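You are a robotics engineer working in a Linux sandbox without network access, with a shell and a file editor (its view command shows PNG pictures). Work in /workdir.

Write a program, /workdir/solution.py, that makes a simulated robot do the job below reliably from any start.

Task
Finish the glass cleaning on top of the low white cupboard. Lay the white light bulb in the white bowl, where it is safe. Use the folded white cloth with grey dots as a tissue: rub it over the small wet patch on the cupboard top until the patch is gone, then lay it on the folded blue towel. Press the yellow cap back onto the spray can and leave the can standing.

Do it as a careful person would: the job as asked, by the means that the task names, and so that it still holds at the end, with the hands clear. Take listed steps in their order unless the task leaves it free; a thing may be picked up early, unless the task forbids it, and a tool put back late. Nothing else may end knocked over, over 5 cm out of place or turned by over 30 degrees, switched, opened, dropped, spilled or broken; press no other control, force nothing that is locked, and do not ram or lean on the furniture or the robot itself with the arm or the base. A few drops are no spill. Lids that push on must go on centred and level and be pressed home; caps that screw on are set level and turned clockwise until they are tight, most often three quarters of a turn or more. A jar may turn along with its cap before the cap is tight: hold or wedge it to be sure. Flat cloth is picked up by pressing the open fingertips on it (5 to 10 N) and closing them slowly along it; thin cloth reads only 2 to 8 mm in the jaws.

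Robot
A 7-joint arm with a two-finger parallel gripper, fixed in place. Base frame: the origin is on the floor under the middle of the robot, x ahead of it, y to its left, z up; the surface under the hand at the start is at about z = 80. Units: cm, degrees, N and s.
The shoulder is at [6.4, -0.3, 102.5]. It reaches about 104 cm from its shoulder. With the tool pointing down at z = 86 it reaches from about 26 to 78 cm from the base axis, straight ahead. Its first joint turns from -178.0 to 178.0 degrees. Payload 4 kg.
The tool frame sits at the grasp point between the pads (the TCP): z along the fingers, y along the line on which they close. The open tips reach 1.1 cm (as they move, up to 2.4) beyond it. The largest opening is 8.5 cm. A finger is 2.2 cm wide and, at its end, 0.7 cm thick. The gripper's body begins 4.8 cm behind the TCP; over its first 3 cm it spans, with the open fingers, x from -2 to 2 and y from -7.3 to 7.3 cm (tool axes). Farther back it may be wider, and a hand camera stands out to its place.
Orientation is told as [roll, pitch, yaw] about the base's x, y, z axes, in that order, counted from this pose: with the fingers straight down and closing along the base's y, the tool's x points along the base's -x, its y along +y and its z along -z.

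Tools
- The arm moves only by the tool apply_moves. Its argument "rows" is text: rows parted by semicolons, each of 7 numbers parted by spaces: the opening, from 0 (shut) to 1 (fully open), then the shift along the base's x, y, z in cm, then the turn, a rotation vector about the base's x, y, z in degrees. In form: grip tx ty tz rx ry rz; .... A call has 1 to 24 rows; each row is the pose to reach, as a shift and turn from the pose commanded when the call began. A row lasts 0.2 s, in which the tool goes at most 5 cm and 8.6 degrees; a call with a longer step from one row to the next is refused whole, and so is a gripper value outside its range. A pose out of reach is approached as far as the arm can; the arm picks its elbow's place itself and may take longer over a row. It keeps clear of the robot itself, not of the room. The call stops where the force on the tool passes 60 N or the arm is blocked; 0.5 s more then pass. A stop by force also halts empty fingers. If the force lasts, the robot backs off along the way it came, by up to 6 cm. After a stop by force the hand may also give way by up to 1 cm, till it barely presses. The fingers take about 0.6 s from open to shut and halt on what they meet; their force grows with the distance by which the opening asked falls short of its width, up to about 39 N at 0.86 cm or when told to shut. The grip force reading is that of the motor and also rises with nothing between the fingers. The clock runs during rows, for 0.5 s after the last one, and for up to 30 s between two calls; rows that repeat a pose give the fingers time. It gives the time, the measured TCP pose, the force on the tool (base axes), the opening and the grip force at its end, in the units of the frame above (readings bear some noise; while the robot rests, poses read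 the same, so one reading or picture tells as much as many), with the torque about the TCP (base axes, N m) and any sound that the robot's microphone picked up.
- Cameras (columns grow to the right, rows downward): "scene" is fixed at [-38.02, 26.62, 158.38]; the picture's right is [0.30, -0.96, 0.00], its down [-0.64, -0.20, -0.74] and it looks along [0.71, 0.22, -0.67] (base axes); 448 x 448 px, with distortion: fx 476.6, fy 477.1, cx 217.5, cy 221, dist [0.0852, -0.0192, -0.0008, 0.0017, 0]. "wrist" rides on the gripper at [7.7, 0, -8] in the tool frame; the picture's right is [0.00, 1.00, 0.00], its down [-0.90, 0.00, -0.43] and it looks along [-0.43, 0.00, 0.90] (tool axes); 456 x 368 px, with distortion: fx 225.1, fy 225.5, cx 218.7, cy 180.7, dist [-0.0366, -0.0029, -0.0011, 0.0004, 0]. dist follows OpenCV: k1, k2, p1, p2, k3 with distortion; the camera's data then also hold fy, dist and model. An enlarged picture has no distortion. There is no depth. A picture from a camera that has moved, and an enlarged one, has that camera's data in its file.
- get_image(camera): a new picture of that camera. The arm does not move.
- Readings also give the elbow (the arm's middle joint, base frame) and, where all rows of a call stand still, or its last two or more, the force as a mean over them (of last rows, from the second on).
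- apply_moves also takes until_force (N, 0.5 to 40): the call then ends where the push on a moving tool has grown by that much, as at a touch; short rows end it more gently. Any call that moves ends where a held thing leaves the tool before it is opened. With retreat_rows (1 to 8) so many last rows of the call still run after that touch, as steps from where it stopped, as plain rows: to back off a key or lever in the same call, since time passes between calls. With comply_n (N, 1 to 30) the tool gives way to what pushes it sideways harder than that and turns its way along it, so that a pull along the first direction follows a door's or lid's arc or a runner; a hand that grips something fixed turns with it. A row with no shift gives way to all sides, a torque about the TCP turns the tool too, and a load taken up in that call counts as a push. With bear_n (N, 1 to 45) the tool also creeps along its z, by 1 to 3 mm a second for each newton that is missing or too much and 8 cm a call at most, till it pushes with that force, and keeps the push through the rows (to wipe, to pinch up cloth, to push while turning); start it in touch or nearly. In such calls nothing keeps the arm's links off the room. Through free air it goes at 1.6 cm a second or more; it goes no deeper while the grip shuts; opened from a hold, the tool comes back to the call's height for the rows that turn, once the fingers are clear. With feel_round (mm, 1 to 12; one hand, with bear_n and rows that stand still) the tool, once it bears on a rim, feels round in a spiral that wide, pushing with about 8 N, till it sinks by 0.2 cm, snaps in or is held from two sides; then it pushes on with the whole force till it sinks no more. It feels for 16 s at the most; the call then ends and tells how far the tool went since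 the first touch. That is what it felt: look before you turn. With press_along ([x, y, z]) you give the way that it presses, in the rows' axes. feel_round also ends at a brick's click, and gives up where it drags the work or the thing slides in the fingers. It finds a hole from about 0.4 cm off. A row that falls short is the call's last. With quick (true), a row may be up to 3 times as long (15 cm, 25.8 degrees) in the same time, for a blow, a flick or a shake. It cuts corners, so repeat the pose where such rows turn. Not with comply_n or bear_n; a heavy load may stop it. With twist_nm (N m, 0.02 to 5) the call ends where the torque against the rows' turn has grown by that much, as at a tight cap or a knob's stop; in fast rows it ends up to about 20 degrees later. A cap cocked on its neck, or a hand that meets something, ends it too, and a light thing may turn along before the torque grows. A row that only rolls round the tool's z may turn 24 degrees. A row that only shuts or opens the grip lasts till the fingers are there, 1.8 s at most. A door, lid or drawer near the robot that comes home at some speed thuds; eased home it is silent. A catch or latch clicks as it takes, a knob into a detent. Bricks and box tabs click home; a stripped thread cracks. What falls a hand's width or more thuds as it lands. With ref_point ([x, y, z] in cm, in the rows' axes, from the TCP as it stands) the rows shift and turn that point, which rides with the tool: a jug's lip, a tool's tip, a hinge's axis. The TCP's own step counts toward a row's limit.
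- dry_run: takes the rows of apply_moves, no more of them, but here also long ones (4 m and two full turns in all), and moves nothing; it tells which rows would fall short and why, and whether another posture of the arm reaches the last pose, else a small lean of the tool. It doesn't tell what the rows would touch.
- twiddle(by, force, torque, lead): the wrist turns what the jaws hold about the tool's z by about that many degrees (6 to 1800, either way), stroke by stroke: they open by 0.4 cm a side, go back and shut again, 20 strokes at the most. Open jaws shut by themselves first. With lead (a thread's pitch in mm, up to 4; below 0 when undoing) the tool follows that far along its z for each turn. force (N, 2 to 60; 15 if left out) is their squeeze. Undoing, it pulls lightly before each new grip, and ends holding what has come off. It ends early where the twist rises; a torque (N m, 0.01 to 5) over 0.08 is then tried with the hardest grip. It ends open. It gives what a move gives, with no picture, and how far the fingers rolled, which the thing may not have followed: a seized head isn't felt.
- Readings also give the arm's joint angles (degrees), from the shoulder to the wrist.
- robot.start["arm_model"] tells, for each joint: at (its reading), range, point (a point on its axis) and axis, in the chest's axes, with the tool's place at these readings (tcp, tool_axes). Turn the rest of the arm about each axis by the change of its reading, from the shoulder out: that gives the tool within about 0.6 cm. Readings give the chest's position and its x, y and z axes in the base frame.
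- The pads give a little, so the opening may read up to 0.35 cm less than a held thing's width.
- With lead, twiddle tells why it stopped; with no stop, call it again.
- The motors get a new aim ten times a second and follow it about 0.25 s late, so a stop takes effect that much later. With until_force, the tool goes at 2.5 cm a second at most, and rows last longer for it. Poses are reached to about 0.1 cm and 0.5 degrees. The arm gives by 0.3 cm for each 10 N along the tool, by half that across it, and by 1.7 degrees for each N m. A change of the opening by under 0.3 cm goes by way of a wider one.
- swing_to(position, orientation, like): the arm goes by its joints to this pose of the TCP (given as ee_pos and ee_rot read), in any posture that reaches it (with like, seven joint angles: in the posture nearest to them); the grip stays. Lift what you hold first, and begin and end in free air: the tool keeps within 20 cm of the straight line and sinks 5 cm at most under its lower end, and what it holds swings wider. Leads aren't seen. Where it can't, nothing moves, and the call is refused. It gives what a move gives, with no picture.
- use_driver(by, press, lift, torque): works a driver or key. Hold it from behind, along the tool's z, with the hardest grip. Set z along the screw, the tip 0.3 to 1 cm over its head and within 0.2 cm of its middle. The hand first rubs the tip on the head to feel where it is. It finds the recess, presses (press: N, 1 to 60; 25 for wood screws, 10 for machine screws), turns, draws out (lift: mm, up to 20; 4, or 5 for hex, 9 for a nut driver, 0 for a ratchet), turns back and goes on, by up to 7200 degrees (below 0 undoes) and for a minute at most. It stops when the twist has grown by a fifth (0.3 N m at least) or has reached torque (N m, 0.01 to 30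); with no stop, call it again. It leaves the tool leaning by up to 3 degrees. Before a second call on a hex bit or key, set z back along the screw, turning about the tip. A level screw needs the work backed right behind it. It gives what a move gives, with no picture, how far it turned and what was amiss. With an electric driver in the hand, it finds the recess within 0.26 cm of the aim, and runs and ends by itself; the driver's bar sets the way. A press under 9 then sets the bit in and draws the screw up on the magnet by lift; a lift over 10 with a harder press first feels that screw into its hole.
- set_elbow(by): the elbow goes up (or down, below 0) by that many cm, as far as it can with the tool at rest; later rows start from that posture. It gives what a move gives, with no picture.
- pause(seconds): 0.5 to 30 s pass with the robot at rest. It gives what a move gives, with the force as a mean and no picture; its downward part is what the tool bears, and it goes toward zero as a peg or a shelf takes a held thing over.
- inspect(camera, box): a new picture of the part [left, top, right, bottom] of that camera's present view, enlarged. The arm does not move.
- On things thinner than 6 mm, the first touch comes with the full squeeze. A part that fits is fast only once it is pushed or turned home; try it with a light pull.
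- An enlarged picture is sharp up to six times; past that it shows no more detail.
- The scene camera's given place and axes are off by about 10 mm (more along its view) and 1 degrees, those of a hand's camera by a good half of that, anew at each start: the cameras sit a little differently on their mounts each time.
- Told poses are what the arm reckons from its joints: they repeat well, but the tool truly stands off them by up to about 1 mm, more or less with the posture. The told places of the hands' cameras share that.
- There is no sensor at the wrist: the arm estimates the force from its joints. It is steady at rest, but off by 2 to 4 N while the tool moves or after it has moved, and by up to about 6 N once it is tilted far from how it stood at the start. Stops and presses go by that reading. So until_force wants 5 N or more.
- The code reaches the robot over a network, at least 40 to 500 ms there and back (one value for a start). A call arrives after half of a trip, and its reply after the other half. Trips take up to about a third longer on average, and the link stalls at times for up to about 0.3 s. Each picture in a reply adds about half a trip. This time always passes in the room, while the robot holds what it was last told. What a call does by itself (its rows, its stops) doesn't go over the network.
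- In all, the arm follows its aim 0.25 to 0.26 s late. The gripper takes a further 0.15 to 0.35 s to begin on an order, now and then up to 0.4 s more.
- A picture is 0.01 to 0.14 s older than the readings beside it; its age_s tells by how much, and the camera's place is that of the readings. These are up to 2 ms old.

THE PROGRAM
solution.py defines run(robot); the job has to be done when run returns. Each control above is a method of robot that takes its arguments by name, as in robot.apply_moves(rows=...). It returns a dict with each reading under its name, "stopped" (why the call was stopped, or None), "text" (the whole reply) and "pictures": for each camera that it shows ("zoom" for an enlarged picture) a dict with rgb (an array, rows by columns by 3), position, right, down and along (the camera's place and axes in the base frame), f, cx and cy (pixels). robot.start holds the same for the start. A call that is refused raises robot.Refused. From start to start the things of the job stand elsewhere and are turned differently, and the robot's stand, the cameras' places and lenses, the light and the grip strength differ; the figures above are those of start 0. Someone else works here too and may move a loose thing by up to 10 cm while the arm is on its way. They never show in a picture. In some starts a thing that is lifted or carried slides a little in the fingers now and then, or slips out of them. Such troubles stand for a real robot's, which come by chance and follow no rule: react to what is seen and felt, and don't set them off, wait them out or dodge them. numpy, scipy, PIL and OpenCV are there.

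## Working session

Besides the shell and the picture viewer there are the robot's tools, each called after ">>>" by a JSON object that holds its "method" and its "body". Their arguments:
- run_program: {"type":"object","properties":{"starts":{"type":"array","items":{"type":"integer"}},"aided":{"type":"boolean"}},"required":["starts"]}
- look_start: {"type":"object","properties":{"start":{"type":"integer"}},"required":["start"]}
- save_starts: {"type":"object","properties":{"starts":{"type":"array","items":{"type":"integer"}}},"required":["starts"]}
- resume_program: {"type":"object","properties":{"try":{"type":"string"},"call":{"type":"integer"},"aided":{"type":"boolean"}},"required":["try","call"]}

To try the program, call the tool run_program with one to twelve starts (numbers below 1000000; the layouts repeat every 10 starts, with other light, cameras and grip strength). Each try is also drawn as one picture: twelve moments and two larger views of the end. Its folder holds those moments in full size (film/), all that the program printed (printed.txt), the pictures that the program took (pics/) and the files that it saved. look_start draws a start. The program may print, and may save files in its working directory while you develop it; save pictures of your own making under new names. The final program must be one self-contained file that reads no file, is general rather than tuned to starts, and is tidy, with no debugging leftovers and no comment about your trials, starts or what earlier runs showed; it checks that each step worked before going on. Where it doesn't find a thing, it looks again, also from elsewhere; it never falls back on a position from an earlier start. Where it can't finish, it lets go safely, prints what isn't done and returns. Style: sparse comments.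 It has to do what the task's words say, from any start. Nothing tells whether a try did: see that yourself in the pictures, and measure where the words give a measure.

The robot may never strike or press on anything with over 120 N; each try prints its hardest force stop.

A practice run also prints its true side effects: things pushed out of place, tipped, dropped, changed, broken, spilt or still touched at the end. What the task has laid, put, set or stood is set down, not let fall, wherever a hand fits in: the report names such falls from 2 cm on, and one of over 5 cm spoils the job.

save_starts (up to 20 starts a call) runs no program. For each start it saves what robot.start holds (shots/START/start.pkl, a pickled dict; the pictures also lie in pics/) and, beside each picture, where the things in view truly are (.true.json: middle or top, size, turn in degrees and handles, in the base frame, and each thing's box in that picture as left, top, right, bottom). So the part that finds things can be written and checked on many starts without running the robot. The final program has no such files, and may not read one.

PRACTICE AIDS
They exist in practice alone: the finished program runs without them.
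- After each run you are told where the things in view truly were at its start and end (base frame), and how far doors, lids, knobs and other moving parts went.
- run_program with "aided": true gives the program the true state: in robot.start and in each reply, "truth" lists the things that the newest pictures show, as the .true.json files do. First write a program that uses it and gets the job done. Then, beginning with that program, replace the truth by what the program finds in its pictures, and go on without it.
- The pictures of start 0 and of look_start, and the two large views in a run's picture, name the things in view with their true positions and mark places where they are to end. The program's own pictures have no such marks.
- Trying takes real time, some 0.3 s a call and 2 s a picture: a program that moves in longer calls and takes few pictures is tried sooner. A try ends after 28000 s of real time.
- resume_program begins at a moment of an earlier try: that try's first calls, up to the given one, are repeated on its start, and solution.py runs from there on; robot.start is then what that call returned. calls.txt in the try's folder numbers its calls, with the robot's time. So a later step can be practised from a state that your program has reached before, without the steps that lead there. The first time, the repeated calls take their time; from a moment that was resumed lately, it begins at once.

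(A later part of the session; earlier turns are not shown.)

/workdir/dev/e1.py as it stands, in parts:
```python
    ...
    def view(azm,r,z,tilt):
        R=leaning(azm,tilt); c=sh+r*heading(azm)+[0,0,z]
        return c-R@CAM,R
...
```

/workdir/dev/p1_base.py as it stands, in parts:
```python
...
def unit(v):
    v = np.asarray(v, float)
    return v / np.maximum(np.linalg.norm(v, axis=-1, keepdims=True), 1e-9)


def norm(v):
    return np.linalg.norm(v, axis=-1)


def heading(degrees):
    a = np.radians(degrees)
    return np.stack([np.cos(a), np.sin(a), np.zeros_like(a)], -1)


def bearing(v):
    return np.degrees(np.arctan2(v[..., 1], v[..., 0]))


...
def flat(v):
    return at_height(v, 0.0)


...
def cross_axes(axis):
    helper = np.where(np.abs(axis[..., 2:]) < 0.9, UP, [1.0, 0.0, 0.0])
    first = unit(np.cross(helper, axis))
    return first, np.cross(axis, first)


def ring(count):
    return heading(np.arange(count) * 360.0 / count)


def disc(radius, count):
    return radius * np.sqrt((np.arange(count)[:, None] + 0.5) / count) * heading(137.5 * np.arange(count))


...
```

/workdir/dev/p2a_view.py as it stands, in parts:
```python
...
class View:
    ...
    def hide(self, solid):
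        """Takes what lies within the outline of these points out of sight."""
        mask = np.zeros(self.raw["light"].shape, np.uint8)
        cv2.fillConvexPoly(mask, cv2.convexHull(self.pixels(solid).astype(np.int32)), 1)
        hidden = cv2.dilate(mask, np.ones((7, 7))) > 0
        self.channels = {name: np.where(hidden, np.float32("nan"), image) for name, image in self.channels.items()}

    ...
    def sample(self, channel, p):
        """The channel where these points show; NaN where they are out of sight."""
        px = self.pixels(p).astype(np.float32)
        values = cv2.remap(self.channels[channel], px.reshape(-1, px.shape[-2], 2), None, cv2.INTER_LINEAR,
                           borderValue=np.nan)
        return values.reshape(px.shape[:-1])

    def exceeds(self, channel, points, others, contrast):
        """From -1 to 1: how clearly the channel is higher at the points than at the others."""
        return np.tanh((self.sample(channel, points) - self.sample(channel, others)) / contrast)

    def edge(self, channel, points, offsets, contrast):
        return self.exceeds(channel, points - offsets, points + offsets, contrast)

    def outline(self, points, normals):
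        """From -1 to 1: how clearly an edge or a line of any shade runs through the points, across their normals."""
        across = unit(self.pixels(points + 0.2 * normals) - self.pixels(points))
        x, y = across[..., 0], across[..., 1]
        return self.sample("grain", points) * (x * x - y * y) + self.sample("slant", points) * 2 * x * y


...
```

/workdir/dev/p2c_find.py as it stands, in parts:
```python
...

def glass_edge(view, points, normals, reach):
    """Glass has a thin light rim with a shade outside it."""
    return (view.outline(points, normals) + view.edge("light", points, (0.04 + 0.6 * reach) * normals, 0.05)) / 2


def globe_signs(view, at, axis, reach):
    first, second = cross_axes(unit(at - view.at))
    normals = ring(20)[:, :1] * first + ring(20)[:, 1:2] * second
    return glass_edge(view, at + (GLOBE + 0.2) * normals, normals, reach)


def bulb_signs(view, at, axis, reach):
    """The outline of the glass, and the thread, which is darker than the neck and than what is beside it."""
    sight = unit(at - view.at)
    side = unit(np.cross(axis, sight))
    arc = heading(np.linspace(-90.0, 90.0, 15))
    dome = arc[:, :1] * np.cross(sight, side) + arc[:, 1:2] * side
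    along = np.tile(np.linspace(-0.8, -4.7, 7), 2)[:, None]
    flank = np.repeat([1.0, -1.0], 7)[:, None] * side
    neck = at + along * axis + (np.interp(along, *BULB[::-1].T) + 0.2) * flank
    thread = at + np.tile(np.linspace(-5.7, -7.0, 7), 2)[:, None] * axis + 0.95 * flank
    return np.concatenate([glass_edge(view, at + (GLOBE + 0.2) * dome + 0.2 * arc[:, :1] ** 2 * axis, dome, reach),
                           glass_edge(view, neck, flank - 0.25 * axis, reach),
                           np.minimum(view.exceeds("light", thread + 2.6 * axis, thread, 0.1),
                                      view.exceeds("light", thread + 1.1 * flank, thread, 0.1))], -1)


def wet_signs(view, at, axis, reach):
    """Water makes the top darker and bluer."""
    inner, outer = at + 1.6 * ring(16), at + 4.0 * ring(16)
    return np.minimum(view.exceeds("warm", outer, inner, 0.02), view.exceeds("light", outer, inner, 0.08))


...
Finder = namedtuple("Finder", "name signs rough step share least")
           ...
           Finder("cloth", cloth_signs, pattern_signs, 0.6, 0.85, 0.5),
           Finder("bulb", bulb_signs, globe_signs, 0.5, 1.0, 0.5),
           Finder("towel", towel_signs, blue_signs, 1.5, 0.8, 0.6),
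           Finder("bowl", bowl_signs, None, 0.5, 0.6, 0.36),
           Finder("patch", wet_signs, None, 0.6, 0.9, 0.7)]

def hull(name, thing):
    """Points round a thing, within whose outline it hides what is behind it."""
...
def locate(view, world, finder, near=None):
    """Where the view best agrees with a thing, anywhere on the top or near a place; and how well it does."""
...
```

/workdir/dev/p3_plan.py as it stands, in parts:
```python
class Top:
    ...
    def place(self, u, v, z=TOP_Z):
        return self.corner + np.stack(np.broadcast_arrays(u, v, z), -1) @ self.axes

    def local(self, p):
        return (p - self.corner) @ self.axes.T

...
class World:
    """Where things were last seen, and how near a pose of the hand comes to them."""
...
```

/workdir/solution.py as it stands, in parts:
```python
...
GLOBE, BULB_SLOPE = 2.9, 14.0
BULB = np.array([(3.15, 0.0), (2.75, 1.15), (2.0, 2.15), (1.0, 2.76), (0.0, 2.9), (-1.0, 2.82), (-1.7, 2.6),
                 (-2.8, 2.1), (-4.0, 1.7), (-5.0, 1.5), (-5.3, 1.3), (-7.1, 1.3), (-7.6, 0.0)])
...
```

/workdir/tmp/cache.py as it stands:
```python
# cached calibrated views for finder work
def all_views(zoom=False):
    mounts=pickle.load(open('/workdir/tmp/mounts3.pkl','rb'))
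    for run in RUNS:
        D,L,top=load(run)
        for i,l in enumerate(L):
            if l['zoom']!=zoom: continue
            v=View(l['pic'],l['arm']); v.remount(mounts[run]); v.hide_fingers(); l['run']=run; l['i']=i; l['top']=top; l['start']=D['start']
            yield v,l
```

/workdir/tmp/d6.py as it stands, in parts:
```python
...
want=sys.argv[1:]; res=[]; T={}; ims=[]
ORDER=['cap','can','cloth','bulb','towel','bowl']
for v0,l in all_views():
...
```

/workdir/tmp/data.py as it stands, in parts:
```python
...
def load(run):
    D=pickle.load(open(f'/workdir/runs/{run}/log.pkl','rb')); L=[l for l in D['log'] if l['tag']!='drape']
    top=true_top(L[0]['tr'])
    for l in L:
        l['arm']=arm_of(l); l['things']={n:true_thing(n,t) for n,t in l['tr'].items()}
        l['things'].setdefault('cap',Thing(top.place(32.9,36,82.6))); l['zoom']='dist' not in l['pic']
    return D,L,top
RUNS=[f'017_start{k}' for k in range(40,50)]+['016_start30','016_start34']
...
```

```bash
cd /workdir && cat > tmp/d11.py <<'E'
PARTS=['p1_base','p2a_view','p2b_mount','p3_plan','p2c_find']; exec(open('tmp/data.py').read()); exec(open('tmp/cache.py').read())
R={}
for z in (False,True):
  for v,l in all_views(z):
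    if l['tag'][:4]!='bulb': continue
    W=World(l['start']); W.top=l['top']; W.things.update(l['things']); t=l['things']['bulb']
    th,q=locate(v,W,FINDERS[4],t.at); R.setdefault((l['run'][-2:],l['i']-z),[]).append((q,norm(flat(th.at-t.at)),abs((bearing(th.axis)-bearing(t.axis)+180)%360-180)))
for k,a in R.items(): print(k,np.array(a).ravel())
E
python3 tmp/d11.py
```

```text
('40', 3) [0.92 0.32 0.41 0.96 0.25 0.02]
('40', 5) [0.64 0.09 7.44 0.7  0.11 0.24]
('40', 8) [0.67 0.31 3.87 0.64 0.17 3.43]
('41', 3) [0.82 0.15 2.04 0.84 0.18 3.73]
('41', 5) [0.77 0.13 0.77 0.82 0.13 1.85]
('41', 8) [ 0.65  0.25 10.03  0.65  0.13  9.93]
('42', 3) [0.92 0.26 1.24 0.92 0.23 0.52]
('42', 5) [0.86 0.32 0.43 0.78 0.26 0.44]
('42', 8) [  0.65   0.24   8.29   0.58   2.37 142.4 ]
('43', 3) [0.93 0.33 1.27 0.96 0.25 1.44]
('43', 5) [0.83 0.13 1.52 0.81 0.09 1.14]
('43', 8) [ 0.74  0.07 10.37  0.66  0.27  8.17]
('44', 3) [0.68 0.34 2.31 0.61 0.27 4.03]
('44', 5) [  0.36  10.99 173.86   0.45   0.08   5.75]
('44', 8) [0.7  0.29 2.47 0.68 0.18 2.6 ]
('45', 3) [0.77 0.13 7.39 0.74 0.19 1.27]
('45', 5) [0.87 0.47 0.44 0.9  0.13 1.17]
('45', 8) [  0.66   0.03  13.31   0.58   2.43 161.47]
('46', 3) [0.93 0.06 0.26 0.94 0.07 0.61]
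('46', 5) [0.85 0.1  0.55 0.89 0.17 0.51]
('46', 8) [  0.67   0.05   9.05   0.57   2.12 165.24]
('47', 3) [ 0.7   0.1  17.78  0.71  0.1  16.72]
('47', 5) [ 0.77  0.03 11.74  0.71  0.07 10.32]
('47', 8) [0.75 0.08 2.14 0.65 0.13 1.79]
('48', 3) [0.83 0.3  1.33 0.88 0.33 1.66]
('48', 5) [0.9  0.11 1.71 0.92 0.13 1.98]
('48', 8) [  0.69   0.1   11.36   0.59   2.47 167.51]
('49', 3) [0.91 0.16 0.08 0.92 0.2  0.19]
('49', 5) [0.91 0.13 1.21 0.94 0.15 1.15]
('49', 8) [  0.64   0.15  19.92   0.6    2.14 147.65]
('30', 3) [0.88 0.28 0.27 0.91 0.23 0.18]
('30', 5) [  0.57   0.09   7.76   0.43   6.28 115.99]
('34', 3) [0.66 0.21 3.01 0.61 0.18 4.21]
('34', 5) [0.68 0.04 1.48 0.66 0.11 2.93]
('34', 8) [0.68 0.68 1.64 0.66 0.19 2.77]
```

```bash
cd /workdir && cat > tmp/d12.py <<'E'
PARTS=['p1_base','p2a_view','p2b_mount','p3_plan','p2c_find']; exec(open('tmp/data.py').read()); exec(open('tmp/cache.py').read())
VL=[]
for v,l in all_views():
    t=l['things'].get('bulb')
    if l['tag'] in('bulb','survey','first') and t is not None and np.isfinite(v.sample('light',hull('bulb',t))).all():
        v.raw=None; v.channels={k:v.channels[k] for k in('light','grain','slant')}; VL.append((v,t,l['tag'],l['i']))
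def parts(view,at,axis,P):
    sight = unit(at - view.at); side = unit(np.cross(axis, sight)); arc = heading(np.linspace(-90.0, 90.0, 15))
    dome = arc[:, :1] * np.cross(sight, side) + arc[:, 1:2] * side
    along = np.tile(np.linspace(-0.8, -4.7, 7), 2)[:, None]; flank = np.repeat([1.0, -1.0], 7)[:, None] * side
    out={}
    for o in (0,.1,.15,.2,.25,.3,.4):
        p=at+(GLOBE+o)*dome+0.2*arc[:,:1]**2*axis; n=at + along * axis + (np.interp(along, *BULB[::-1].T) + o) * flank
        out['dome o',o]=view.outline(p,dome); out['dome e',o]=view.edge('light',p,.13*dome,.05); out['neck o',o]=view.outline(n,flank-.25*axis); out['neck e',o]=view.edge('light',n,.13*flank,.05)
    for s in (-5.4,-5.8,-6.2,-6.6,-7,-7.4,-7.8):
        fl=np.array([1.,-1])[:,None]*side; th=at+s*axis+.95*fl
        out['th<neck',s]=view.exceeds('light',at-4.4*axis+.95*fl,th,.1); out['th<side',s]=view.exceeds('light',th+1.1*fl,th,.1); out['th<far',s]=view.exceeds('light',th+2*fl,th,.1);out['th<globe',s]=view.exceeds('light',at+.95*fl,th,.1)
        out['th flank',s]=view.outline(at+s*axis+1.3*fl,fl); out['th across',s]=view.outline(at+s*axis+.5*fl-1.2*sight,axis+0*fl)
    for s in (-1.4,-1.6,-1.8,-2,-2.2,-2.4):
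        fl=np.linspace(-1.5,1.5,5)[:,None]; up=-unit(sight-(sight@axis)*axis); out['seam',s]=view.outline(at+s*axis+fl*side+np.sqrt(2.6**2-fl**2)*up,axis+0*fl)
    return out
for nm,sel in (('far',lambda tag,i:i<3),('close',lambda tag,i:3<=i<6),('bowl',lambda tag,i:i>=6)):
    A=[parts(v,t.at,t.axis,None) for v,t,tag,i in VL if sel(tag,i)]; print(nm,len(A))
    for k in dict.fromkeys(k[0] for k in A[0]): print('  %-10s'%k,'  '.join('%4.1f:%5.2f'%(kk[1],np.nanmean([np.nanmean(a[kk]) for a in A])) for kk in A[0] if kk[0]==k))
    print('  neck by point',np.nanmean([a['neck e',.2] for a in A],0).reshape(2,7).mean(0),np.nanmean([a['neck e',.1] for a in A],0).reshape(2,7).mean(0),np.nanmean([a['neck e',.3] for a in A],0).reshape(2,7).mean(0))
E
python3 tmp/d12.py 2>&1 | grep -v Warn
```

```text
far 19
  dome o      0.0: 0.80   0.1: 0.80   0.1: 0.79   0.2: 0.78   0.2: 0.77   0.3: 0.75   0.4: 0.71
  dome e      0.0: 0.86   0.1: 0.80   0.1: 0.74   0.2: 0.66   0.2: 0.56   0.3: 0.44   0.4: 0.18
  neck o      0.0: 0.70   0.1: 0.73   0.1: 0.74   0.2: 0.74   0.2: 0.75   0.3: 0.75   0.4: 0.74
  neck e      0.0: 0.78   0.1: 0.82   0.1: 0.80   0.2: 0.75   0.2: 0.65   0.3: 0.52   0.4: 0.20
  th<neck    -5.4: 0.57  -5.8: 0.85  -6.2: 0.89  -6.6: 0.88  -7.0: 0.85  -7.4: 0.85  -7.8: 0.75
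  th<side    -5.4:-0.26  -5.8: 0.26  -6.2: 0.55  -6.6: 0.62  -7.0: 0.57  -7.4: 0.62  -7.8: 0.57
  th<far     -5.4: 0.26  -5.8: 0.56  -6.2: 0.73  -6.6: 0.72  -7.0: 0.65  -7.4: 0.60  -7.8: 0.54
  th<globe   -5.4: 0.99  -5.8: 1.00  -6.2: 1.00  -6.6: 1.00  -7.0: 1.00  -7.4: 1.00  -7.8: 0.99
  th flank   -5.4: 0.08  -5.8: 0.18  -6.2: 0.30  -6.6: 0.30  -7.0: 0.22  -7.4: 0.15  -7.8:-0.04
  th across  -5.4:-0.32  -5.8:-0.51  -6.2:-0.56  -6.6:-0.53  -7.0:-0.37  -7.4:-0.03  -7.8: 0.30
  seam       -1.4: 0.20  -1.6: 0.19  -1.8: 0.13  -2.0: 0.03  -2.2:-0.11  -2.4:-0.24
  neck by point [0.65 0.78 0.84 0.89 0.77 0.74 0.56] [0.85 0.83 0.89 0.85 0.8  0.8  0.7 ] [0.42 0.48 0.58 0.76 0.58 0.55 0.28]
close 24
  dome o      0.0: 0.72   0.1: 0.77   0.1: 0.78   0.2: 0.78   0.2: 0.76   0.3: 0.73   0.4: 0.66
  dome e      0.0: 0.27   0.1: 0.62   0.1: 0.70   0.2: 0.69   0.2: 0.60   0.3: 0.42   0.4:-0.08
  neck o      0.0: 0.71   0.1: 0.80   0.1: 0.82   0.2: 0.84   0.2: 0.84   0.3: 0.84   0.4: 0.81
  neck e      0.0: 0.26   0.1: 0.65   0.1: 0.80   0.2: 0.87   0.2: 0.85   0.3: 0.75   0.4: 0.29
  th<neck    -5.4: 0.42  -5.8: 0.73  -6.2: 0.90  -6.6: 0.84  -7.0: 0.81  -7.4: 0.75  -7.8: 0.77
  th<side    -5.4:-0.39  -5.8: 0.21  -6.2: 0.57  -6.6: 0.57  -7.0: 0.60  -7.4: 0.65  -7.8: 0.71
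  th<far     -5.4: 0.10  -5.8: 0.60  -6.2: 0.85  -6.6: 0.81  -7.0: 0.80  -7.4: 0.79  -7.8: 0.80
  th<globe   -5.4: 0.74  -5.8: 0.86  -6.2: 0.99  -6.6: 0.99  -7.0: 0.98  -7.4: 0.94  -7.8: 0.79
  th flank   -5.4:-0.13  -5.8: 0.26  -6.2: 0.61  -6.6: 0.70  -7.0: 0.61  -7.4: 0.17  -7.8:-0.15
  th across  -5.4: 0.55  -5.8: 0.16  -6.2:-0.11  -6.6:-0.24  -7.0:-0.05  -7.4: 0.31  -7.8: 0.62
  seam       -1.4: 0.28  -1.6: 0.37  -1.8: 0.13  -2.0:-0.10  -2.2:-0.21  -2.4:-0.23
  neck by point [0.86 0.79 0.83 0.85 0.92 0.94 0.92] [0.66 0.43 0.61 0.53 0.67 0.79 0.87] [0.68 0.8  0.77 0.87 0.8  0.77 0.59]
bowl 11
  dome o      0.0: 0.89   0.1: 0.92   0.1: 0.92   0.2: 0.91   0.2: 0.90   0.3: 0.87   0.4: 0.78
  dome e      0.0: 0.71   0.1: 0.85   0.1: 0.89   0.2: 0.89   0.2: 0.80   0.3: 0.59   0.4: 0.05
  neck o      0.0: 0.84   0.1: 0.89   0.1: 0.90   0.2: 0.91   0.2: 0.91   0.3: 0.91   0.4: 0.87
  neck e      0.0: 0.54   0.1: 0.86   0.1: 0.92   0.2: 0.95   0.2: 0.92   0.3: 0.85   0.4: 0.61
  th<neck    -5.4: 0.44  -5.8: 0.69  -6.2: 0.86  -6.6: 0.83  -7.0: 0.81  -7.4: 0.86  -7.8: 0.93
  th<side    -5.4:-0.99  -5.8:-0.91  -6.2:-0.73  -6.6:-0.66  -7.0:-0.71  -7.4:-0.16  -7.8: 0.67
  th<far     -5.4:-0.92  -5.8:-0.71  -6.2:-0.36  -6.6:-0.33  -7.0:-0.30  -7.4: 0.31  -7.8: 0.77
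  th<globe   -5.4: 0.69  -5.8: 0.84  -6.2: 0.99  -6.6: 0.98  -7.0: 0.97  -7.4: 0.97  -7.8: 0.98
  th flank   -5.4: 0.27  -5.8: 0.56  -6.2: 0.70  -6.6: 0.74  -7.0: 0.58  -7.4: 0.14  -7.8:-0.04
  th across  -5.4: 0.57  -5.8: 0.32  -6.2: 0.03  -6.6:-0.16  -7.0:-0.00  -7.4: 0.30  -7.8: 0.51
  seam       -1.4: 0.35  -1.6: 0.29  -1.8: 0.09  -2.0:-0.11  -2.2:-0.19  -2.4:-0.25
  neck by point [1.   0.95 0.96 0.96 0.95 0.93 0.88] [0.92 0.85 0.9  0.77 0.79 0.87 0.9 ] [0.91 0.9  0.9  0.92 0.89 0.78 0.65]
```

```bash
cd /workdir && python3 - <<'E'
s=open('/workdir/dev/p2c_find.py').read()
a=s.index('def glass_edge'); b=s.index('def wet_signs')
s=s[:a]+'''def glass_edge(view, points, normals, reach):
    """Glass has a thin light rim with a shade outside it."""
    return (view.outline(points, normals) + view.edge("light", points, (0.05 + 0.4 * reach) * normals, 0.05)) / 2


def globe_signs(view, at, axis, reach):
    first, second = cross_axes(unit(at - view.at))
    normals = ring(20)[:, :1] * first + ring(20)[:, 1:2] * second
    return glass_edge(view, at + (GLOBE + 0.13) * normals, normals, reach)


def bulb_signs(view, at, axis, reach):
    """The outline of the glass, and the thread, which is darker than the neck."""
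    sight = unit(at - view.at)
    side = unit(np.cross(axis, sight))
    arc = heading(np.linspace(-90.0, 90.0, 15))
    dome = arc[:, :1] * np.cross(sight, side) + arc[:, 1:2] * side
    along = np.tile(np.linspace(-0.8, -4.7, 7), 2)[:, None]
    flank = np.repeat([1.0, -1.0], 7)[:, None] * side
    neck = at + along * axis + (np.interp(along, *BULB[::-1].T) + 0.17) * flank
    thread = at + np.tile(np.linspace(-6.1, -7.1, 7), 2)[:, None] * axis + 0.95 * flank
    return np.concatenate([glass_edge(view, at + (GLOBE + 0.13) * dome + 0.2 * arc[:, :1] ** 2 * axis, dome, reach),
                           glass_edge(view, neck, flank - 0.25 * axis, reach),
                           (view.exceeds("light", thread + 2.3 * axis, thread, 0.1)
                            + view.outline(thread + 0.35 * flank, flank)) / 2], -1)


'''+s[b:]
s=s.replace('''           Finder("bulb", bulb_signs, globe_signs, 0.5, 1.0, 0.5),
           Finder("towel", towel_signs, blue_signs, 1.5, 0.8, 0.6),
''','''           Finder("towel", towel_signs, blue_signs, 1.5, 0.8, 0.6),
           Finder("bulb", bulb_signs, globe_signs, 0.4, 1.0, 0.55),
''')
open('/workdir/dev/p2c_find.py','w').write(s)
s=open('/workdir/tmp/d6.py').read()
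s=s.replace("ORDER=['cap','can','cloth','bulb','towel','bowl']","ORDER=['cap','can','cloth','towel','bulb','bowl']")
open('/workdir/tmp/d6.py','w').write(s)
E
export OMP_NUM_THREADS=1 OPENBLAS_NUM_THREADS=1; timeout 500 python3 tmp/d6.py bulb
```

```text
== bulb_signs t 0.41 good 75 bad 210
  bowl    good 0  err  yaw  | bad 0 []
  bulb    good 35 [0.62 0.75 0.86] err [0.1  0.35] yaw [ 0.97 11.18] | bad 0 []
  can     good 6 [0.56 0.58 0.63] err [0.57 0.65] yaw [ 6.63 11.6 ] | bad 6 [0.55 0.51 0.51 0.49]
  cap     good 13 [0.46 0.48 0.58] err [0.35 0.81] yaw [ 6.72 34.52] | bad 35 [0.62 0.54 0.54 0.54]
  cloth   good 0  err  yaw  | bad 118 [0.62 0.61 0.61 0.59]
  first   good 10 [0.52 0.63 0.78] err [0.41 1.07] yaw [ 3.01 15.42] | bad 2 [0.67 0.56]
  patch   good 1 [0.5 0.5 0.5] err [0.44 0.44] yaw [11.72 11.72] | bad 23 [0.56 0.56 0.53 0.53]
  survey  good 10 [0.74 0.74 0.8 ] err [0.28 0.36] yaw [1.94 4.5 ] | bad 14 [0.59 0.58 0.56 0.55]
  towel   good 0  err  yaw  | bad 12 [0.5  0.5  0.48 0.48]
  worst [('42', 0, '0.67/0.66', '1.6'), ('47', 32, '0.62/0.41', '7.2'), ('40', 14, '0.62/0.00', '48.5'), ('46', 14, '0.61/0.00', '50.5'), ('40', 13, '0.61/0.00', '49.4'), ('46', 13, '0.59/0.00', '52.6')]
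```

View /workdir/tmp/e_bulb.png

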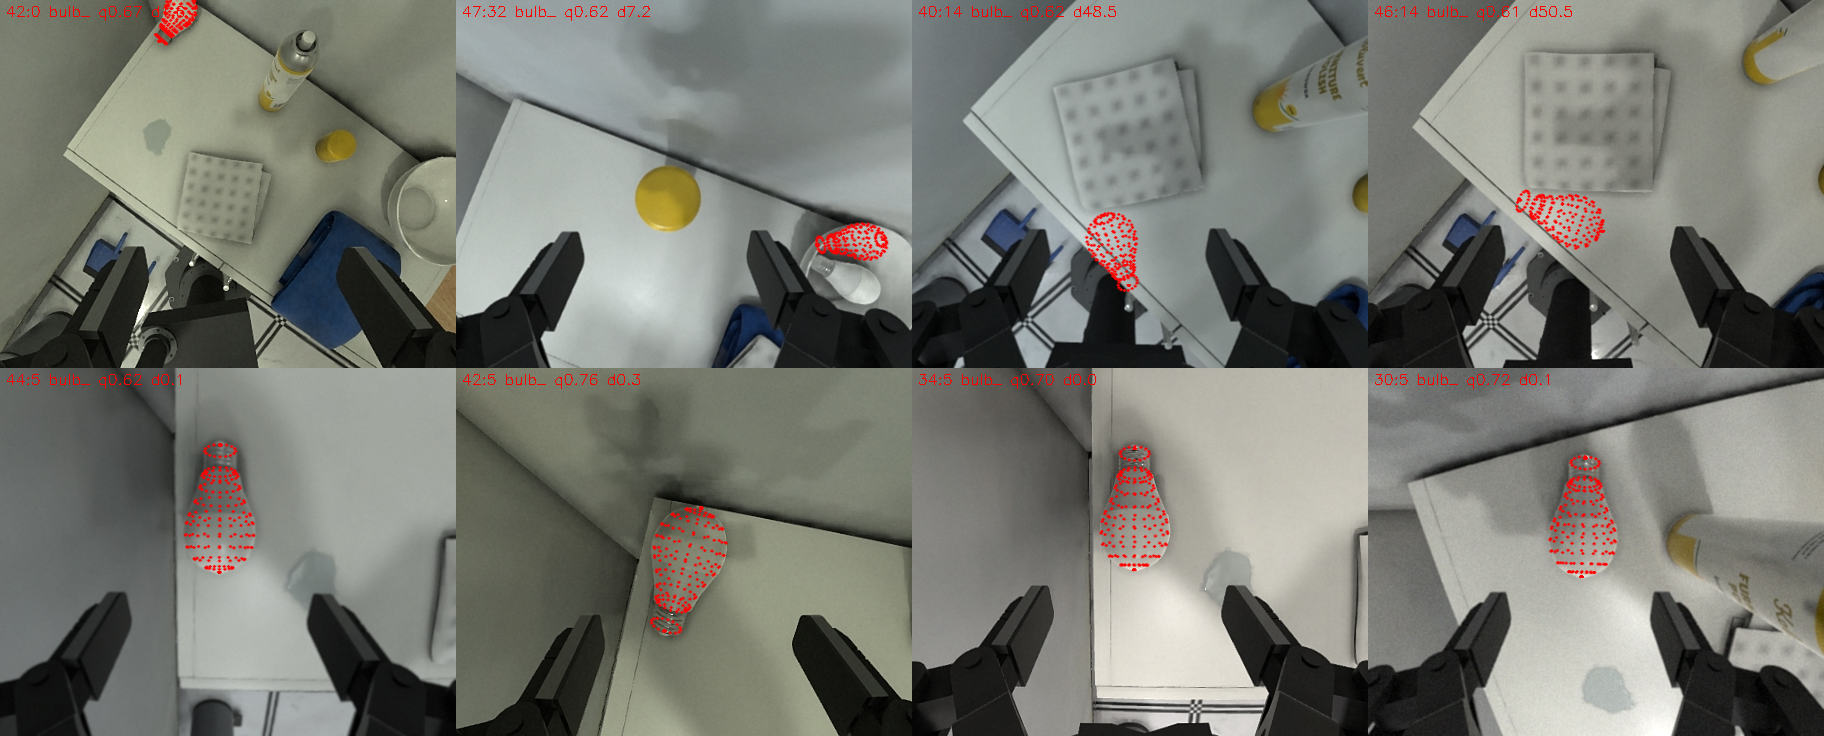

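```bash
cd /workdir && cat > tmp/d13.py <<'E'
PARTS=['p1_base','p2a_view','p2b_mount','p3_plan','p2c_find']; exec(open('tmp/data.py').read()); exec(open('tmp/cache.py').read())
for v,l in all_views():
    if l['tag']!='patch': continue
    for n,t in l['things'].items(): v.hide(hull(n,t))
    c=l['top'].place(15.2,66.2); spots=c+disc(4.5,150)
    w=v.sample('warm',spots[:,None]+disc(0.5,9)).mean(1); li=v.sample('light',spots[:,None]+disc(0.5,9)).mean(1)
    ref=np.nanmedian(v.sample('warm',c+5.5*ring(40))); 
    print(l['run'][-2:],l['i'],'seen %.2f'%np.isfinite(w).mean(),'ref %.3f'%ref,np.nanpercentile(1000*(w-ref),[0,2,10,50,100]),'n',(w-ref<-.02).sum(), 'centroid',l['top'].local(spots[w-ref<-.025].mean(0))[:2] if (w-ref<-.025).any() else '')
for run in RUNS:
    D,L,top=load(run); C=D['calls']; k=[i for i,c in enumerate(C) if 'snap' in str(c['r'].get('heard'))][0]
    print(run[-2:],[(c['r']['ee_pos'][2],c['r']['wrist_force'][2],c['tr']['cap']['centre'][2]) for c in C[k-2:k+3]])
E
python3 tmp/d13.py 2>&1 | grep -v -i warn
```

```text
40 10 seen 1.00 ref -0.001 [-48.75 -47.52 -42.68 -13.05   7.24] n 64 centroid [14.74 66.03]
40 17 seen 1.00 ref -0.003 [-10.71  -7.57  -3.75  -0.4    7.73] n 0 centroid 
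41 10 seen 1.00 ref 0.005 [-51.3  -45.69 -40.42 -11.72  11.01] n 67 centroid [14.54 66.07]
41 18 seen 1.00 ref 0.000 [-11.15  -9.02  -6.57  -0.51  13.21] n 0 centroid 
42 10 seen 1.00 ref 0.009 [-45.1  -44.4  -40.54 -13.29   4.92] n 67 centroid [15.08 66.27]
42 17 seen 1.00 ref 0.003 [-8.72 -5.83 -3.32  1.34  9.23] n 0 centroid 
43 10 seen 1.00 ref 0.001 [-48.21 -46.92 -42.16 -10.83   9.44] n 68 centroid [14.62 66.01]
43 18 seen 1.00 ref -0.000 [-9.06 -9.02 -4.79 -1.16  4.64] n 0 centroid 
44 10 seen 1.00 ref 0.010 [-46.61 -45.24 -41.34 -13.61   6.3 ] n 65 centroid [14.75 66.09]
44 18 seen 0.97 ref 0.002 [-5.67 -5.15 -2.45  1.09  6.07] n 0 centroid 
45 10 seen 1.00 ref 0.000 [-50.22 -47.52 -40.56 -11.74   9.29] n 66 centroid [14.58 66.  ]
45 17 seen 1.00 ref -0.001 [-9.63 -7.19 -5.77 -1.56  8.17] n 0 centroid 
46 10 seen 1.00 ref -0.000 [-53.61 -50.07 -40.85 -11.47   7.52] n 67 centroid [14.69 66.01]
46 17 seen 1.00 ref -0.003 [-9.8  -6.46 -3.18  1.24 13.64] n 0 centroid 
47 10 seen 1.00 ref -0.005 [-48.75 -47.11 -41.4  -12.37   9.63] n 69 centroid [14.78 66.07]
47 18 seen 1.00 ref -0.007 [-7.83 -6.38 -5.08  0.24  9.89] n 0 centroid 
48 10 seen 1.00 ref 0.002 [-50.35 -48.07 -41.62 -10.86   6.35] n 66 centroid [14.62 65.82]
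48 17 seen 1.00 ref -0.000 [-6.9  -5.65 -2.7   0.    6.31] n 0 centroid 
49 10 seen 1.00 ref 0.003 [-49.47 -47.73 -39.17 -10.62   5.68] n 66 centroid [14.65 65.9 ]
49 18 seen 0.98 ref 0.001 [-9.45 -7.18 -4.03 -0.1   6.52] n 0 centroid 
30 7 seen 1.00 ref -0.001 [-53.83 -49.15 -43.62 -16.25   8.09] n 70 centroid [14.75 66.06]
30 14 seen 1.00 ref -0.004 [-10.11  -8.27  -4.83   0.64  12.52] n 0 centroid 
34 10 seen 1.00 ref 0.003 [-42.33 -41.46 -36.15  -2.76   6.56] n 51 centroid [14.39 66.07]
34 18 seen 1.00 ref -0.001 [-7.68 -5.75 -3.44  0.94  5.5 ] n 0 centroid 
40 [(101.79, 3.2, 101.5), (99.37, 4.3, 99.1), (99.25, 2.2, 99.0), (99.93, -0.1, 99.6), (100.02, 2.4, 99.0)]
41 [(101.8, 0.1, 101.6), (99.33, -0.5, 99.1), (99.19, -0.2, 99.0), (99.8, -3.9, 99.6), (100.0, -0.5, 99.0)]
42 [(101.67, 1.6, 101.4), (99.36, 2.9, 99.1), (99.26, 2.3, 99.0), (99.84, -3.8, 99.5), (100.06, 0.3, 99.0)]
43 [(101.77, 0.8, 101.5), (99.35, 1.5, 99.1), (99.26, 1.6, 99.0), (99.92, -2.9, 99.6), (100.05, 1.6, 99.0)]
44 [(101.83, -1.8, 101.5), (99.39, -0.6, 99.1), (99.27, -1.7, 99.0), (99.89, -5.9, 99.5), (100.03, -0.9, 99.0)]
45 [(101.98, 0.5, 101.6), (99.43, 0.9, 99.1), (99.32, 1.4, 99.0), (99.95, -4.1, 99.6), (100.12, 0.0, 99.0)]
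46 [(101.87, 1.6, 101.6), (99.38, 1.3, 99.1), (99.26, 0.6, 99.0), (99.77, -1.9, 99.5), (100.02, 0.3, 99.0)]
47 [(101.8, 0.0, 101.5), (99.37, 0.4, 99.1), (99.25, 0.0, 99.0), (99.84, -2.7, 99.5), (100.0, 0.2, 99.0)]
48 [(101.85, -1.8, 101.5), (99.41, 1.2, 99.1), (99.3, 0.7, 99.0), (99.93, -3.7, 99.6), (100.09, -0.9, 99.0)]
49 [(101.76, 1.2, 101.5), (99.36, -0.7, 99.1), (99.24, -0.4, 99.0), (99.87, -4.2, 99.6), (100.0, -2.4, 99.0)]
30 [(101.83, -1.1, 101.5), (99.42, 0.5, 99.1), (99.28, 0.5, 99.0), (99.89, -4.1, 99.6), (100.11, -0.2, 99.0)]
34 [(101.76, -0.2, 101.5), (99.35, -0.3, 99.1), (99.27, 0.3, 99.0), (99.84, -3.7, 99.6), (100.03, -0.5, 99.0)]
```

```bash
cd /workdir && ls -la dev tmp | head -100 && cat build_aided.sh 2>/dev/null; cat dev/build_aided.sh 2>/dev/null; cat dev/p1_base.py
```

```text
dev:
total 160
drwxr-xr-x 2 agent agent  4096 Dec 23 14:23 .
drwxr-xr-x 8 agent agent  4096 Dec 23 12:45 ..
-rw-r--r-- 1 agent agent  2448 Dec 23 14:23 aided.py
-rw-r--r-- 1 agent agent  2182 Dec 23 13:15 aided_job.py
-rw-r--r-- 1 agent agent  4002 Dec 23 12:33 core0.py
-rw-r--r-- 1 agent agent  1222 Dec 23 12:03 e1.py
-rw-r--r-- 1 agent agent   565 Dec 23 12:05 e2.py
-rw-r--r-- 1 agent agent  1105 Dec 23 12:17 e3.py
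-rw-r--r-- 1 agent agent  2021 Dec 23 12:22 e4.py
-rw-r--r-- 1 agent agent   561 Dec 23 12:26 e5.py
-rw-r--r-- 1 agent agent  1460 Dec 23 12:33 e6.py
-rw-r--r-- 1 agent agent  1035 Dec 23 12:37 e7.py
-rw-r--r-- 1 agent agent  1069 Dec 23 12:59 e8.py
-rw-r--r-- 1 agent agent  6495 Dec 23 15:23 p1_base.py
-rw-r--r-- 1 agent agent  5475 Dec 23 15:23 p2a_view.py
-rw-r--r-- 1 agent agent  2111 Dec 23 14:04 p2b_mount.py
-rw-r--r-- 1 agent agent  7795 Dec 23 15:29 p2c_find.py
-rw-r--r-- 1 agent agent 10978 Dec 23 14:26 p3_plan.py
-rw-r--r-- 1 agent agent 22332 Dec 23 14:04 p4_job.py
-rw-r--r-- 1 agent agent 42727 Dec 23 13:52 solution_aided_017.py

tmp:
total 35488
drwxr-xr-x 2 agent agent    4096 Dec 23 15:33 .
drwxr-xr-x 8 agent agent    4096 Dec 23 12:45 ..
-rw-r--r-- 1 agent agent 1195302 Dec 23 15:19 a.png
-rw-r--r-- 1 agent agent 3931728 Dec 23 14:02 b.png
-rw-r--r-- 1 agent agent    1416 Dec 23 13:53 c1.py
-rw-r--r-- 1 agent agent    1951 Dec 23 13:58 c2.py
-rw-r--r-- 1 agent agent     956 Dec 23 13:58 c3.py
-rw-r--r-- 1 agent agent     995 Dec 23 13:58 c4.py
-rw-r--r-- 1 agent agent     450 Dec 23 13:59 c5.py
-rw-r--r-- 1 agent agent     704 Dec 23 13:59 c6.py
-rw-r--r-- 1 agent agent    1505 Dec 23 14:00 c7.py
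-rw-r--r-- 1 agent agent    1239 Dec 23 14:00 c8.py
-rw-r--r-- 1 agent agent    1467 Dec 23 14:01 c9.py
-rw-r--r-- 1 agent agent     415 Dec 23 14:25 cache.py
-rw-r--r-- 1 agent agent    1071 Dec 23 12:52 calls.py
-rw-r--r-- 1 agent agent 1440164 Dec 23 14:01 clothmean.pkl
-rw-r--r-- 1 agent agent     852 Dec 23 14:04 d1.py
-rw-r--r-- 1 agent agent    1204 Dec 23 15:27 d10.py
-rw-r--r-- 1 agent agent     535 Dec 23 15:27 d11.py
-rw-r--r-- 1 agent agent    2379 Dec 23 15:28 d12.py
-rw-r--r-- 1 agent agent     951 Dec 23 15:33 d13.py
-rw-r--r-- 1 agent agent     694 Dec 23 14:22 d2.py
-rw-r--r-- 1 agent agent     923 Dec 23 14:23 d3.py
-rw-r--r-- 1 agent agent    1546 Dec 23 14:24 d4.py
-rw-r--r-- 1 agent agent    1283 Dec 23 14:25 d5.py
-rw-r--r-- 1 agent agent    2900 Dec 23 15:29 d6.py
-rw-r--r-- 1 agent agent     931 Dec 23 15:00 d7.py
-rw-r--r-- 1 agent agent     972 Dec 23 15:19 d8.py
-rw-r--r-- 1 agent agent     962 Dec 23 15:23 d9.py
-rw-r--r-- 1 agent agent    1283 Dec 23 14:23 data.py
-rw-r--r-- 1 agent agent 7764688 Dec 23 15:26 e_bowl.png
-rw-r--r-- 1 agent agent 1873640 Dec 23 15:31 e_bulb.png
-rw-r--r-- 1 agent agent 1933169 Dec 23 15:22 e_cloth.png
-rw-r--r-- 1 agent agent 7623685 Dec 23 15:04 e_towel.png
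-rw-r--r-- 1 agent agent    1060 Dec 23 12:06 hand.py
-rw-r--r-- 1 agent agent     657 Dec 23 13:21 kin.py
-rw-r--r-- 1 agent agent 2589900 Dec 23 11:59 m_scene_0.png
-rw-r--r-- 1 agent agent 2644832 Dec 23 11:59 m_scene_10.png
-rw-r--r-- 1 agent agent 2349395 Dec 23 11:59 m_wrist_0.png
-rw-r--r-- 1 agent agent 2355368 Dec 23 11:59 m_wrist_10.png
-rw-r--r-- 1 agent agent    1332 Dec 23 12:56 mast.py
-rw-r--r-- 1 agent agent     766 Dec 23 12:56 mast2.py
-rw-r--r-- 1 agent agent     741 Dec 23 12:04 ml.py
-rw-r--r-- 1 agent agent     726 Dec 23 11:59 mont.py
-rw-r--r-- 1 agent agent    1226 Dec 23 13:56 mounts.pkl
-rw-r--r-- 1 agent agent    1226 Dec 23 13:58 mounts2.pkl
-rw-r--r-- 1 agent agent    1226 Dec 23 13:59 mounts3.pkl
-rw-r--r-- 1 agent agent    3523 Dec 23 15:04 o1.txt
-rw-r--r-- 1 agent agent    1010 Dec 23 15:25 o2.txt
-rw-r--r-- 1 agent agent    1502 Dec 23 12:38 prof.py
-rw-r--r-- 1 agent agent    1104 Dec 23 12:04 rect.py
-rw-r--r-- 1 agent agent  177102 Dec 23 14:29 res_bowl.pkl
-rw-r--r-- 1 agent agent  252670 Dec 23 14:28 res_towel.pkl
-rw-r--r-- 1 agent agent    2046 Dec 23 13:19 t2.py
-rw-r--r-- 1 agent agent    1801 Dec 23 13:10 t3.py
-rw-r--r-- 1 agent agent    1631 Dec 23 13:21 t4.py
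-rw-r--r-- 1 agent agent    2747 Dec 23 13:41 t5.py
-rw-r--r-- 1 agent agent    1641 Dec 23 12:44 t_plan.py
cat dev/p1_base.py dev/p3_plan.py dev/p4_job.py dev/aided.py dev/aided_job.py > solution.py
"""Finish the glass cleaning: bulb into the bowl, wipe the patch, cloth onto the towel, cap onto the can.

Lengths are in cm, angles in degrees, positions in the robot's base frame.
"""
import copy
import heapq
import itertools
import re
from collections import namedtuple

import cv2
import numpy as np
from scipy import ndimage
from scipy.spatial.transform import Rotation

UP = np.array([0.0, 0.0, 1.0])
TOOL_DOWN = np.diag([-1.0, 1.0, -1.0])
CAMERA_AT = np.array([7.7, 0.0, -8.0])
OPEN, HIGH = 8.5, 112.0
WRIST_DOWN, WRIST_LEVEL = (0.0, 60.0, 0.0), (85.0, -75.0, 60.0)
# The outline of an open finger as the camera sees it: from, to, outward normal, number of points.
FINGER_EDGES = [((1.0, 4.55, 0.84), (1.0, 4.9, 0.84), (0, 0, 1), 8),
                ((0.7, 4.365, 1.0), (-0.6, 4.365, 1.0), (0, -1, 0), 8),
                ((-1.1, 4.385, 0.4), (-1.1, 4.385, -2.3), (0, -1, 0), 12),
                ((0.8, 5.71, -0.6), (0.8, 5.71, -2.5), (0, 1, 0), 10),
                ((1.1, 5.07, 0.8), (1.1, 5.07, 0.4), (0, 1, 0), 3)]
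MAST, MAST_HEAD = np.array([-7.0, 17.5, 0.0]), np.array([-4.0, 17.5, 153.0])

# Sizes of the things. Profiles are (distance along the axis, radius).
TOP_Z, TOP_DEPTH, TOP_LENGTH = 80.0, 42.0, 80.0
GLOBE, BULB_SLOPE = 2.9, 14.0
BULB = np.array([(3.15, 0.0), (2.75, 1.15), (2.0, 2.15), (1.0, 2.76), (0.0, 2.9), (-1.0, 2.82), (-1.7, 2.6),
                 (-2.8, 2.1), (-4.0, 1.7), (-5.0, 1.5), (-5.3, 1.3), (-7.1, 1.3), (-7.6, 0.0)])
BOWL = np.array([(1.1, 0.0), (1.15, 3.5), (2.2, 5.7), (3.7, 7.2), (5.6, 8.4), (8.0, 9.0)])
BOWL_RADIUS, BOWL_HEIGHT = 9.5, 8.0
CAN_RADIUS, CAN_HEIGHT, CAN_BAND, CAN_SEAT = 2.8, 19.5, (15.7, 16.35), 16.4
CAP_RADIUS, CAP_HEIGHT = 2.85, 5.2
CLOTH_HALF, CLOTH_THICK, CLOTH_HANG, CLOTH_GAP, DRAPE = 8.2, 2.0, 14.0, 7.0, 13.0
TOWEL_HALF, TOWEL_HEIGHT = np.array([12.0, 9.0]), 5.6


class Failure(Exception):
    pass


class Thing:
    """The bulb is at its globe's centre, the cap at its own; the others are at the middle of their foot."""

    def __init__(self, at, axis=UP):
        self.at, self.axis = np.array(at, float), np.array(axis, float)


def unit(v):
    v = np.asarray(v, float)
    return v / np.maximum(np.linalg.norm(v, axis=-1, keepdims=True), 1e-9)


def norm(v):
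    return np.linalg.norm(v, axis=-1)


def heading(degrees):
    a = np.radians(degrees)
    return np.stack([np.cos(a), np.sin(a), np.zeros_like(a)], -1)


def bearing(v):
    return np.degrees(np.arctan2(v[..., 1], v[..., 0]))


def angle(a, b):
    return np.degrees(np.arccos(np.clip((unit(a) * unit(b)).sum(-1), -1, 1)))


def at_height(p, z):
    p = np.array(p, float)
    p[..., 2] = z
    return p


def flat(v):
    return at_height(v, 0.0)


def turn(axis, degrees):
    return Rotation.from_rotvec(np.asarray(axis) * np.radians(np.asarray(degrees))[..., None]).as_matrix()


def leaning(toward, tilt, spin=0.0):
    """Tool axes with the fingers tilted from the vertical toward a bearing, the camera on that side."""
    toward, tilt, spin = np.broadcast_arrays(toward, tilt, spin)
    return turn(heading(toward - 90.0), tilt) @ turn(UP, toward + 180.0 + spin) @ TOOL_DOWN


def grid(*axes):
    return np.array(list(itertools.product(*axes)), float).T


def between(start, goal, fractions):
    (p, rot), (q, end) = start, goal
    f = np.asarray(fractions, float)[:, None]
    swing = Rotation.from_matrix(end @ rot.T).as_rotvec()
    return p + f * (q - p), Rotation.from_rotvec(f * swing).as_matrix() @ rot


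def angle_between(rot, other):
    return np.degrees(Rotation.from_matrix(rot @ other.T).magnitude())


def trace(poses, step, degrees):
    """Evenly spaced poses along the straight legs between the given ones, without the first."""
    legs = []
    for a, b in zip(poses, poses[1:]):
        n = max(1, int(np.ceil(max(norm(b[0] - a[0]) / step, angle_between(a[1], b[1]) / degrees))))
        legs.append(between(a, b, np.arange(1, n + 1) / n))
    return np.concatenate([leg[0] for leg in legs]), np.concatenate([leg[1] for leg in legs])


def cross_axes(axis):
    helper = np.where(np.abs(axis[..., 2:]) < 0.9, UP, [1.0, 0.0, 0.0])
    first = unit(np.cross(helper, axis))
    return first, np.cross(axis, first)


def ring(count):
    return heading(np.arange(count) * 360.0 / count)


def disc(radius, count):
    return radius * np.sqrt((np.arange(count)[:, None] + 0.5) / count) * heading(137.5 * np.arange(count))


def rectangle(half, per_side):
    """Points along the sides of a rectangle, and their outward normals."""
    normals = np.repeat(ring(4), per_side, 0)
    along = np.tile(np.linspace(-1.0, 1.0, per_side), 4)[:, None] * np.cross(UP, normals)
    return (normals + along) * [half[0], half[1], 0.0], normals


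def askew(degrees):
    """The smallest turn that does the same to a square."""
    return (degrees + 45.0) % 90.0 - 45.0


def lifts(*heights):
    return [(height * UP, 0.0) for height in heights]


def revolved(centre, axis, profile, count=10):
    a, b = cross_axes(axis)
    round_ = ring(count)[:, :2] @ np.array([a, b])
    return np.concatenate([centre + s * axis + r * round_ for s, r in profile])


def finger_reach(width):
    """How far the fingertips stand beyond the TCP at this opening."""
    return -3.3 + np.sqrt(5.7 ** 2 - (width / 2 - 0.6) ** 2)


def finger_boxes(width):
    y, tip = width / 2, finger_reach(width)
    return [((-1.1, 1.1), (y, y + 0.7), (tip - 3.8, tip)),
            ((-0.8, 0.8), (y + 0.7, y + 1.3), (tip - 3.8, tip - 0.7)),
            ((-1.7, 1.7), (y, y + 1.9), (tip - 5.2, tip - 3.8)),
            ((-1.9, 1.9), (min(y, 1.0), y + 3.05), (tip - 6.5, tip - 4.7))]


def hand_points(width):
    """Points on the outside of the gripper, its camera and the wrist, in the tool frame."""
    boxes = finger_boxes(width)
    boxes[3] = (boxes[3][0], (width / 2 + 0.5, boxes[3][1][1]), boxes[3][2])
    boxes += [((-2.0, 2.0), (0.0, 4.0), (-10.0, -4.8)),
              ((-1.0, 1.0), (4.0, max(6.3, width / 2 + 3.0)), (-9.8, -6.0)),
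              ((6.2, 9.7), (0.0, 1.5), (-11.8, -8.0)),
              ((3.5, 7.6), (0.0, 4.7), (-16.5, -13.2)),
              ((-5.5, -3.2), (0.0, 2.0), (-12.0, -8.2))]
    points = []
    for box in boxes:
        sides = [np.linspace(lo, hi, int(np.ceil((hi - lo) / 2.3)) + 1) for lo, hi in box]
        half = grid(*sides).T
        points += [half, half * [1, -1, 1]]
    wrist = [(-z, 3.9 if z < 22 else 5.0) for z in np.arange(10.0, 36.0, 2.5)]
    return np.concatenate(points + [revolved(np.zeros(3), UP, wrist, 12)])
```

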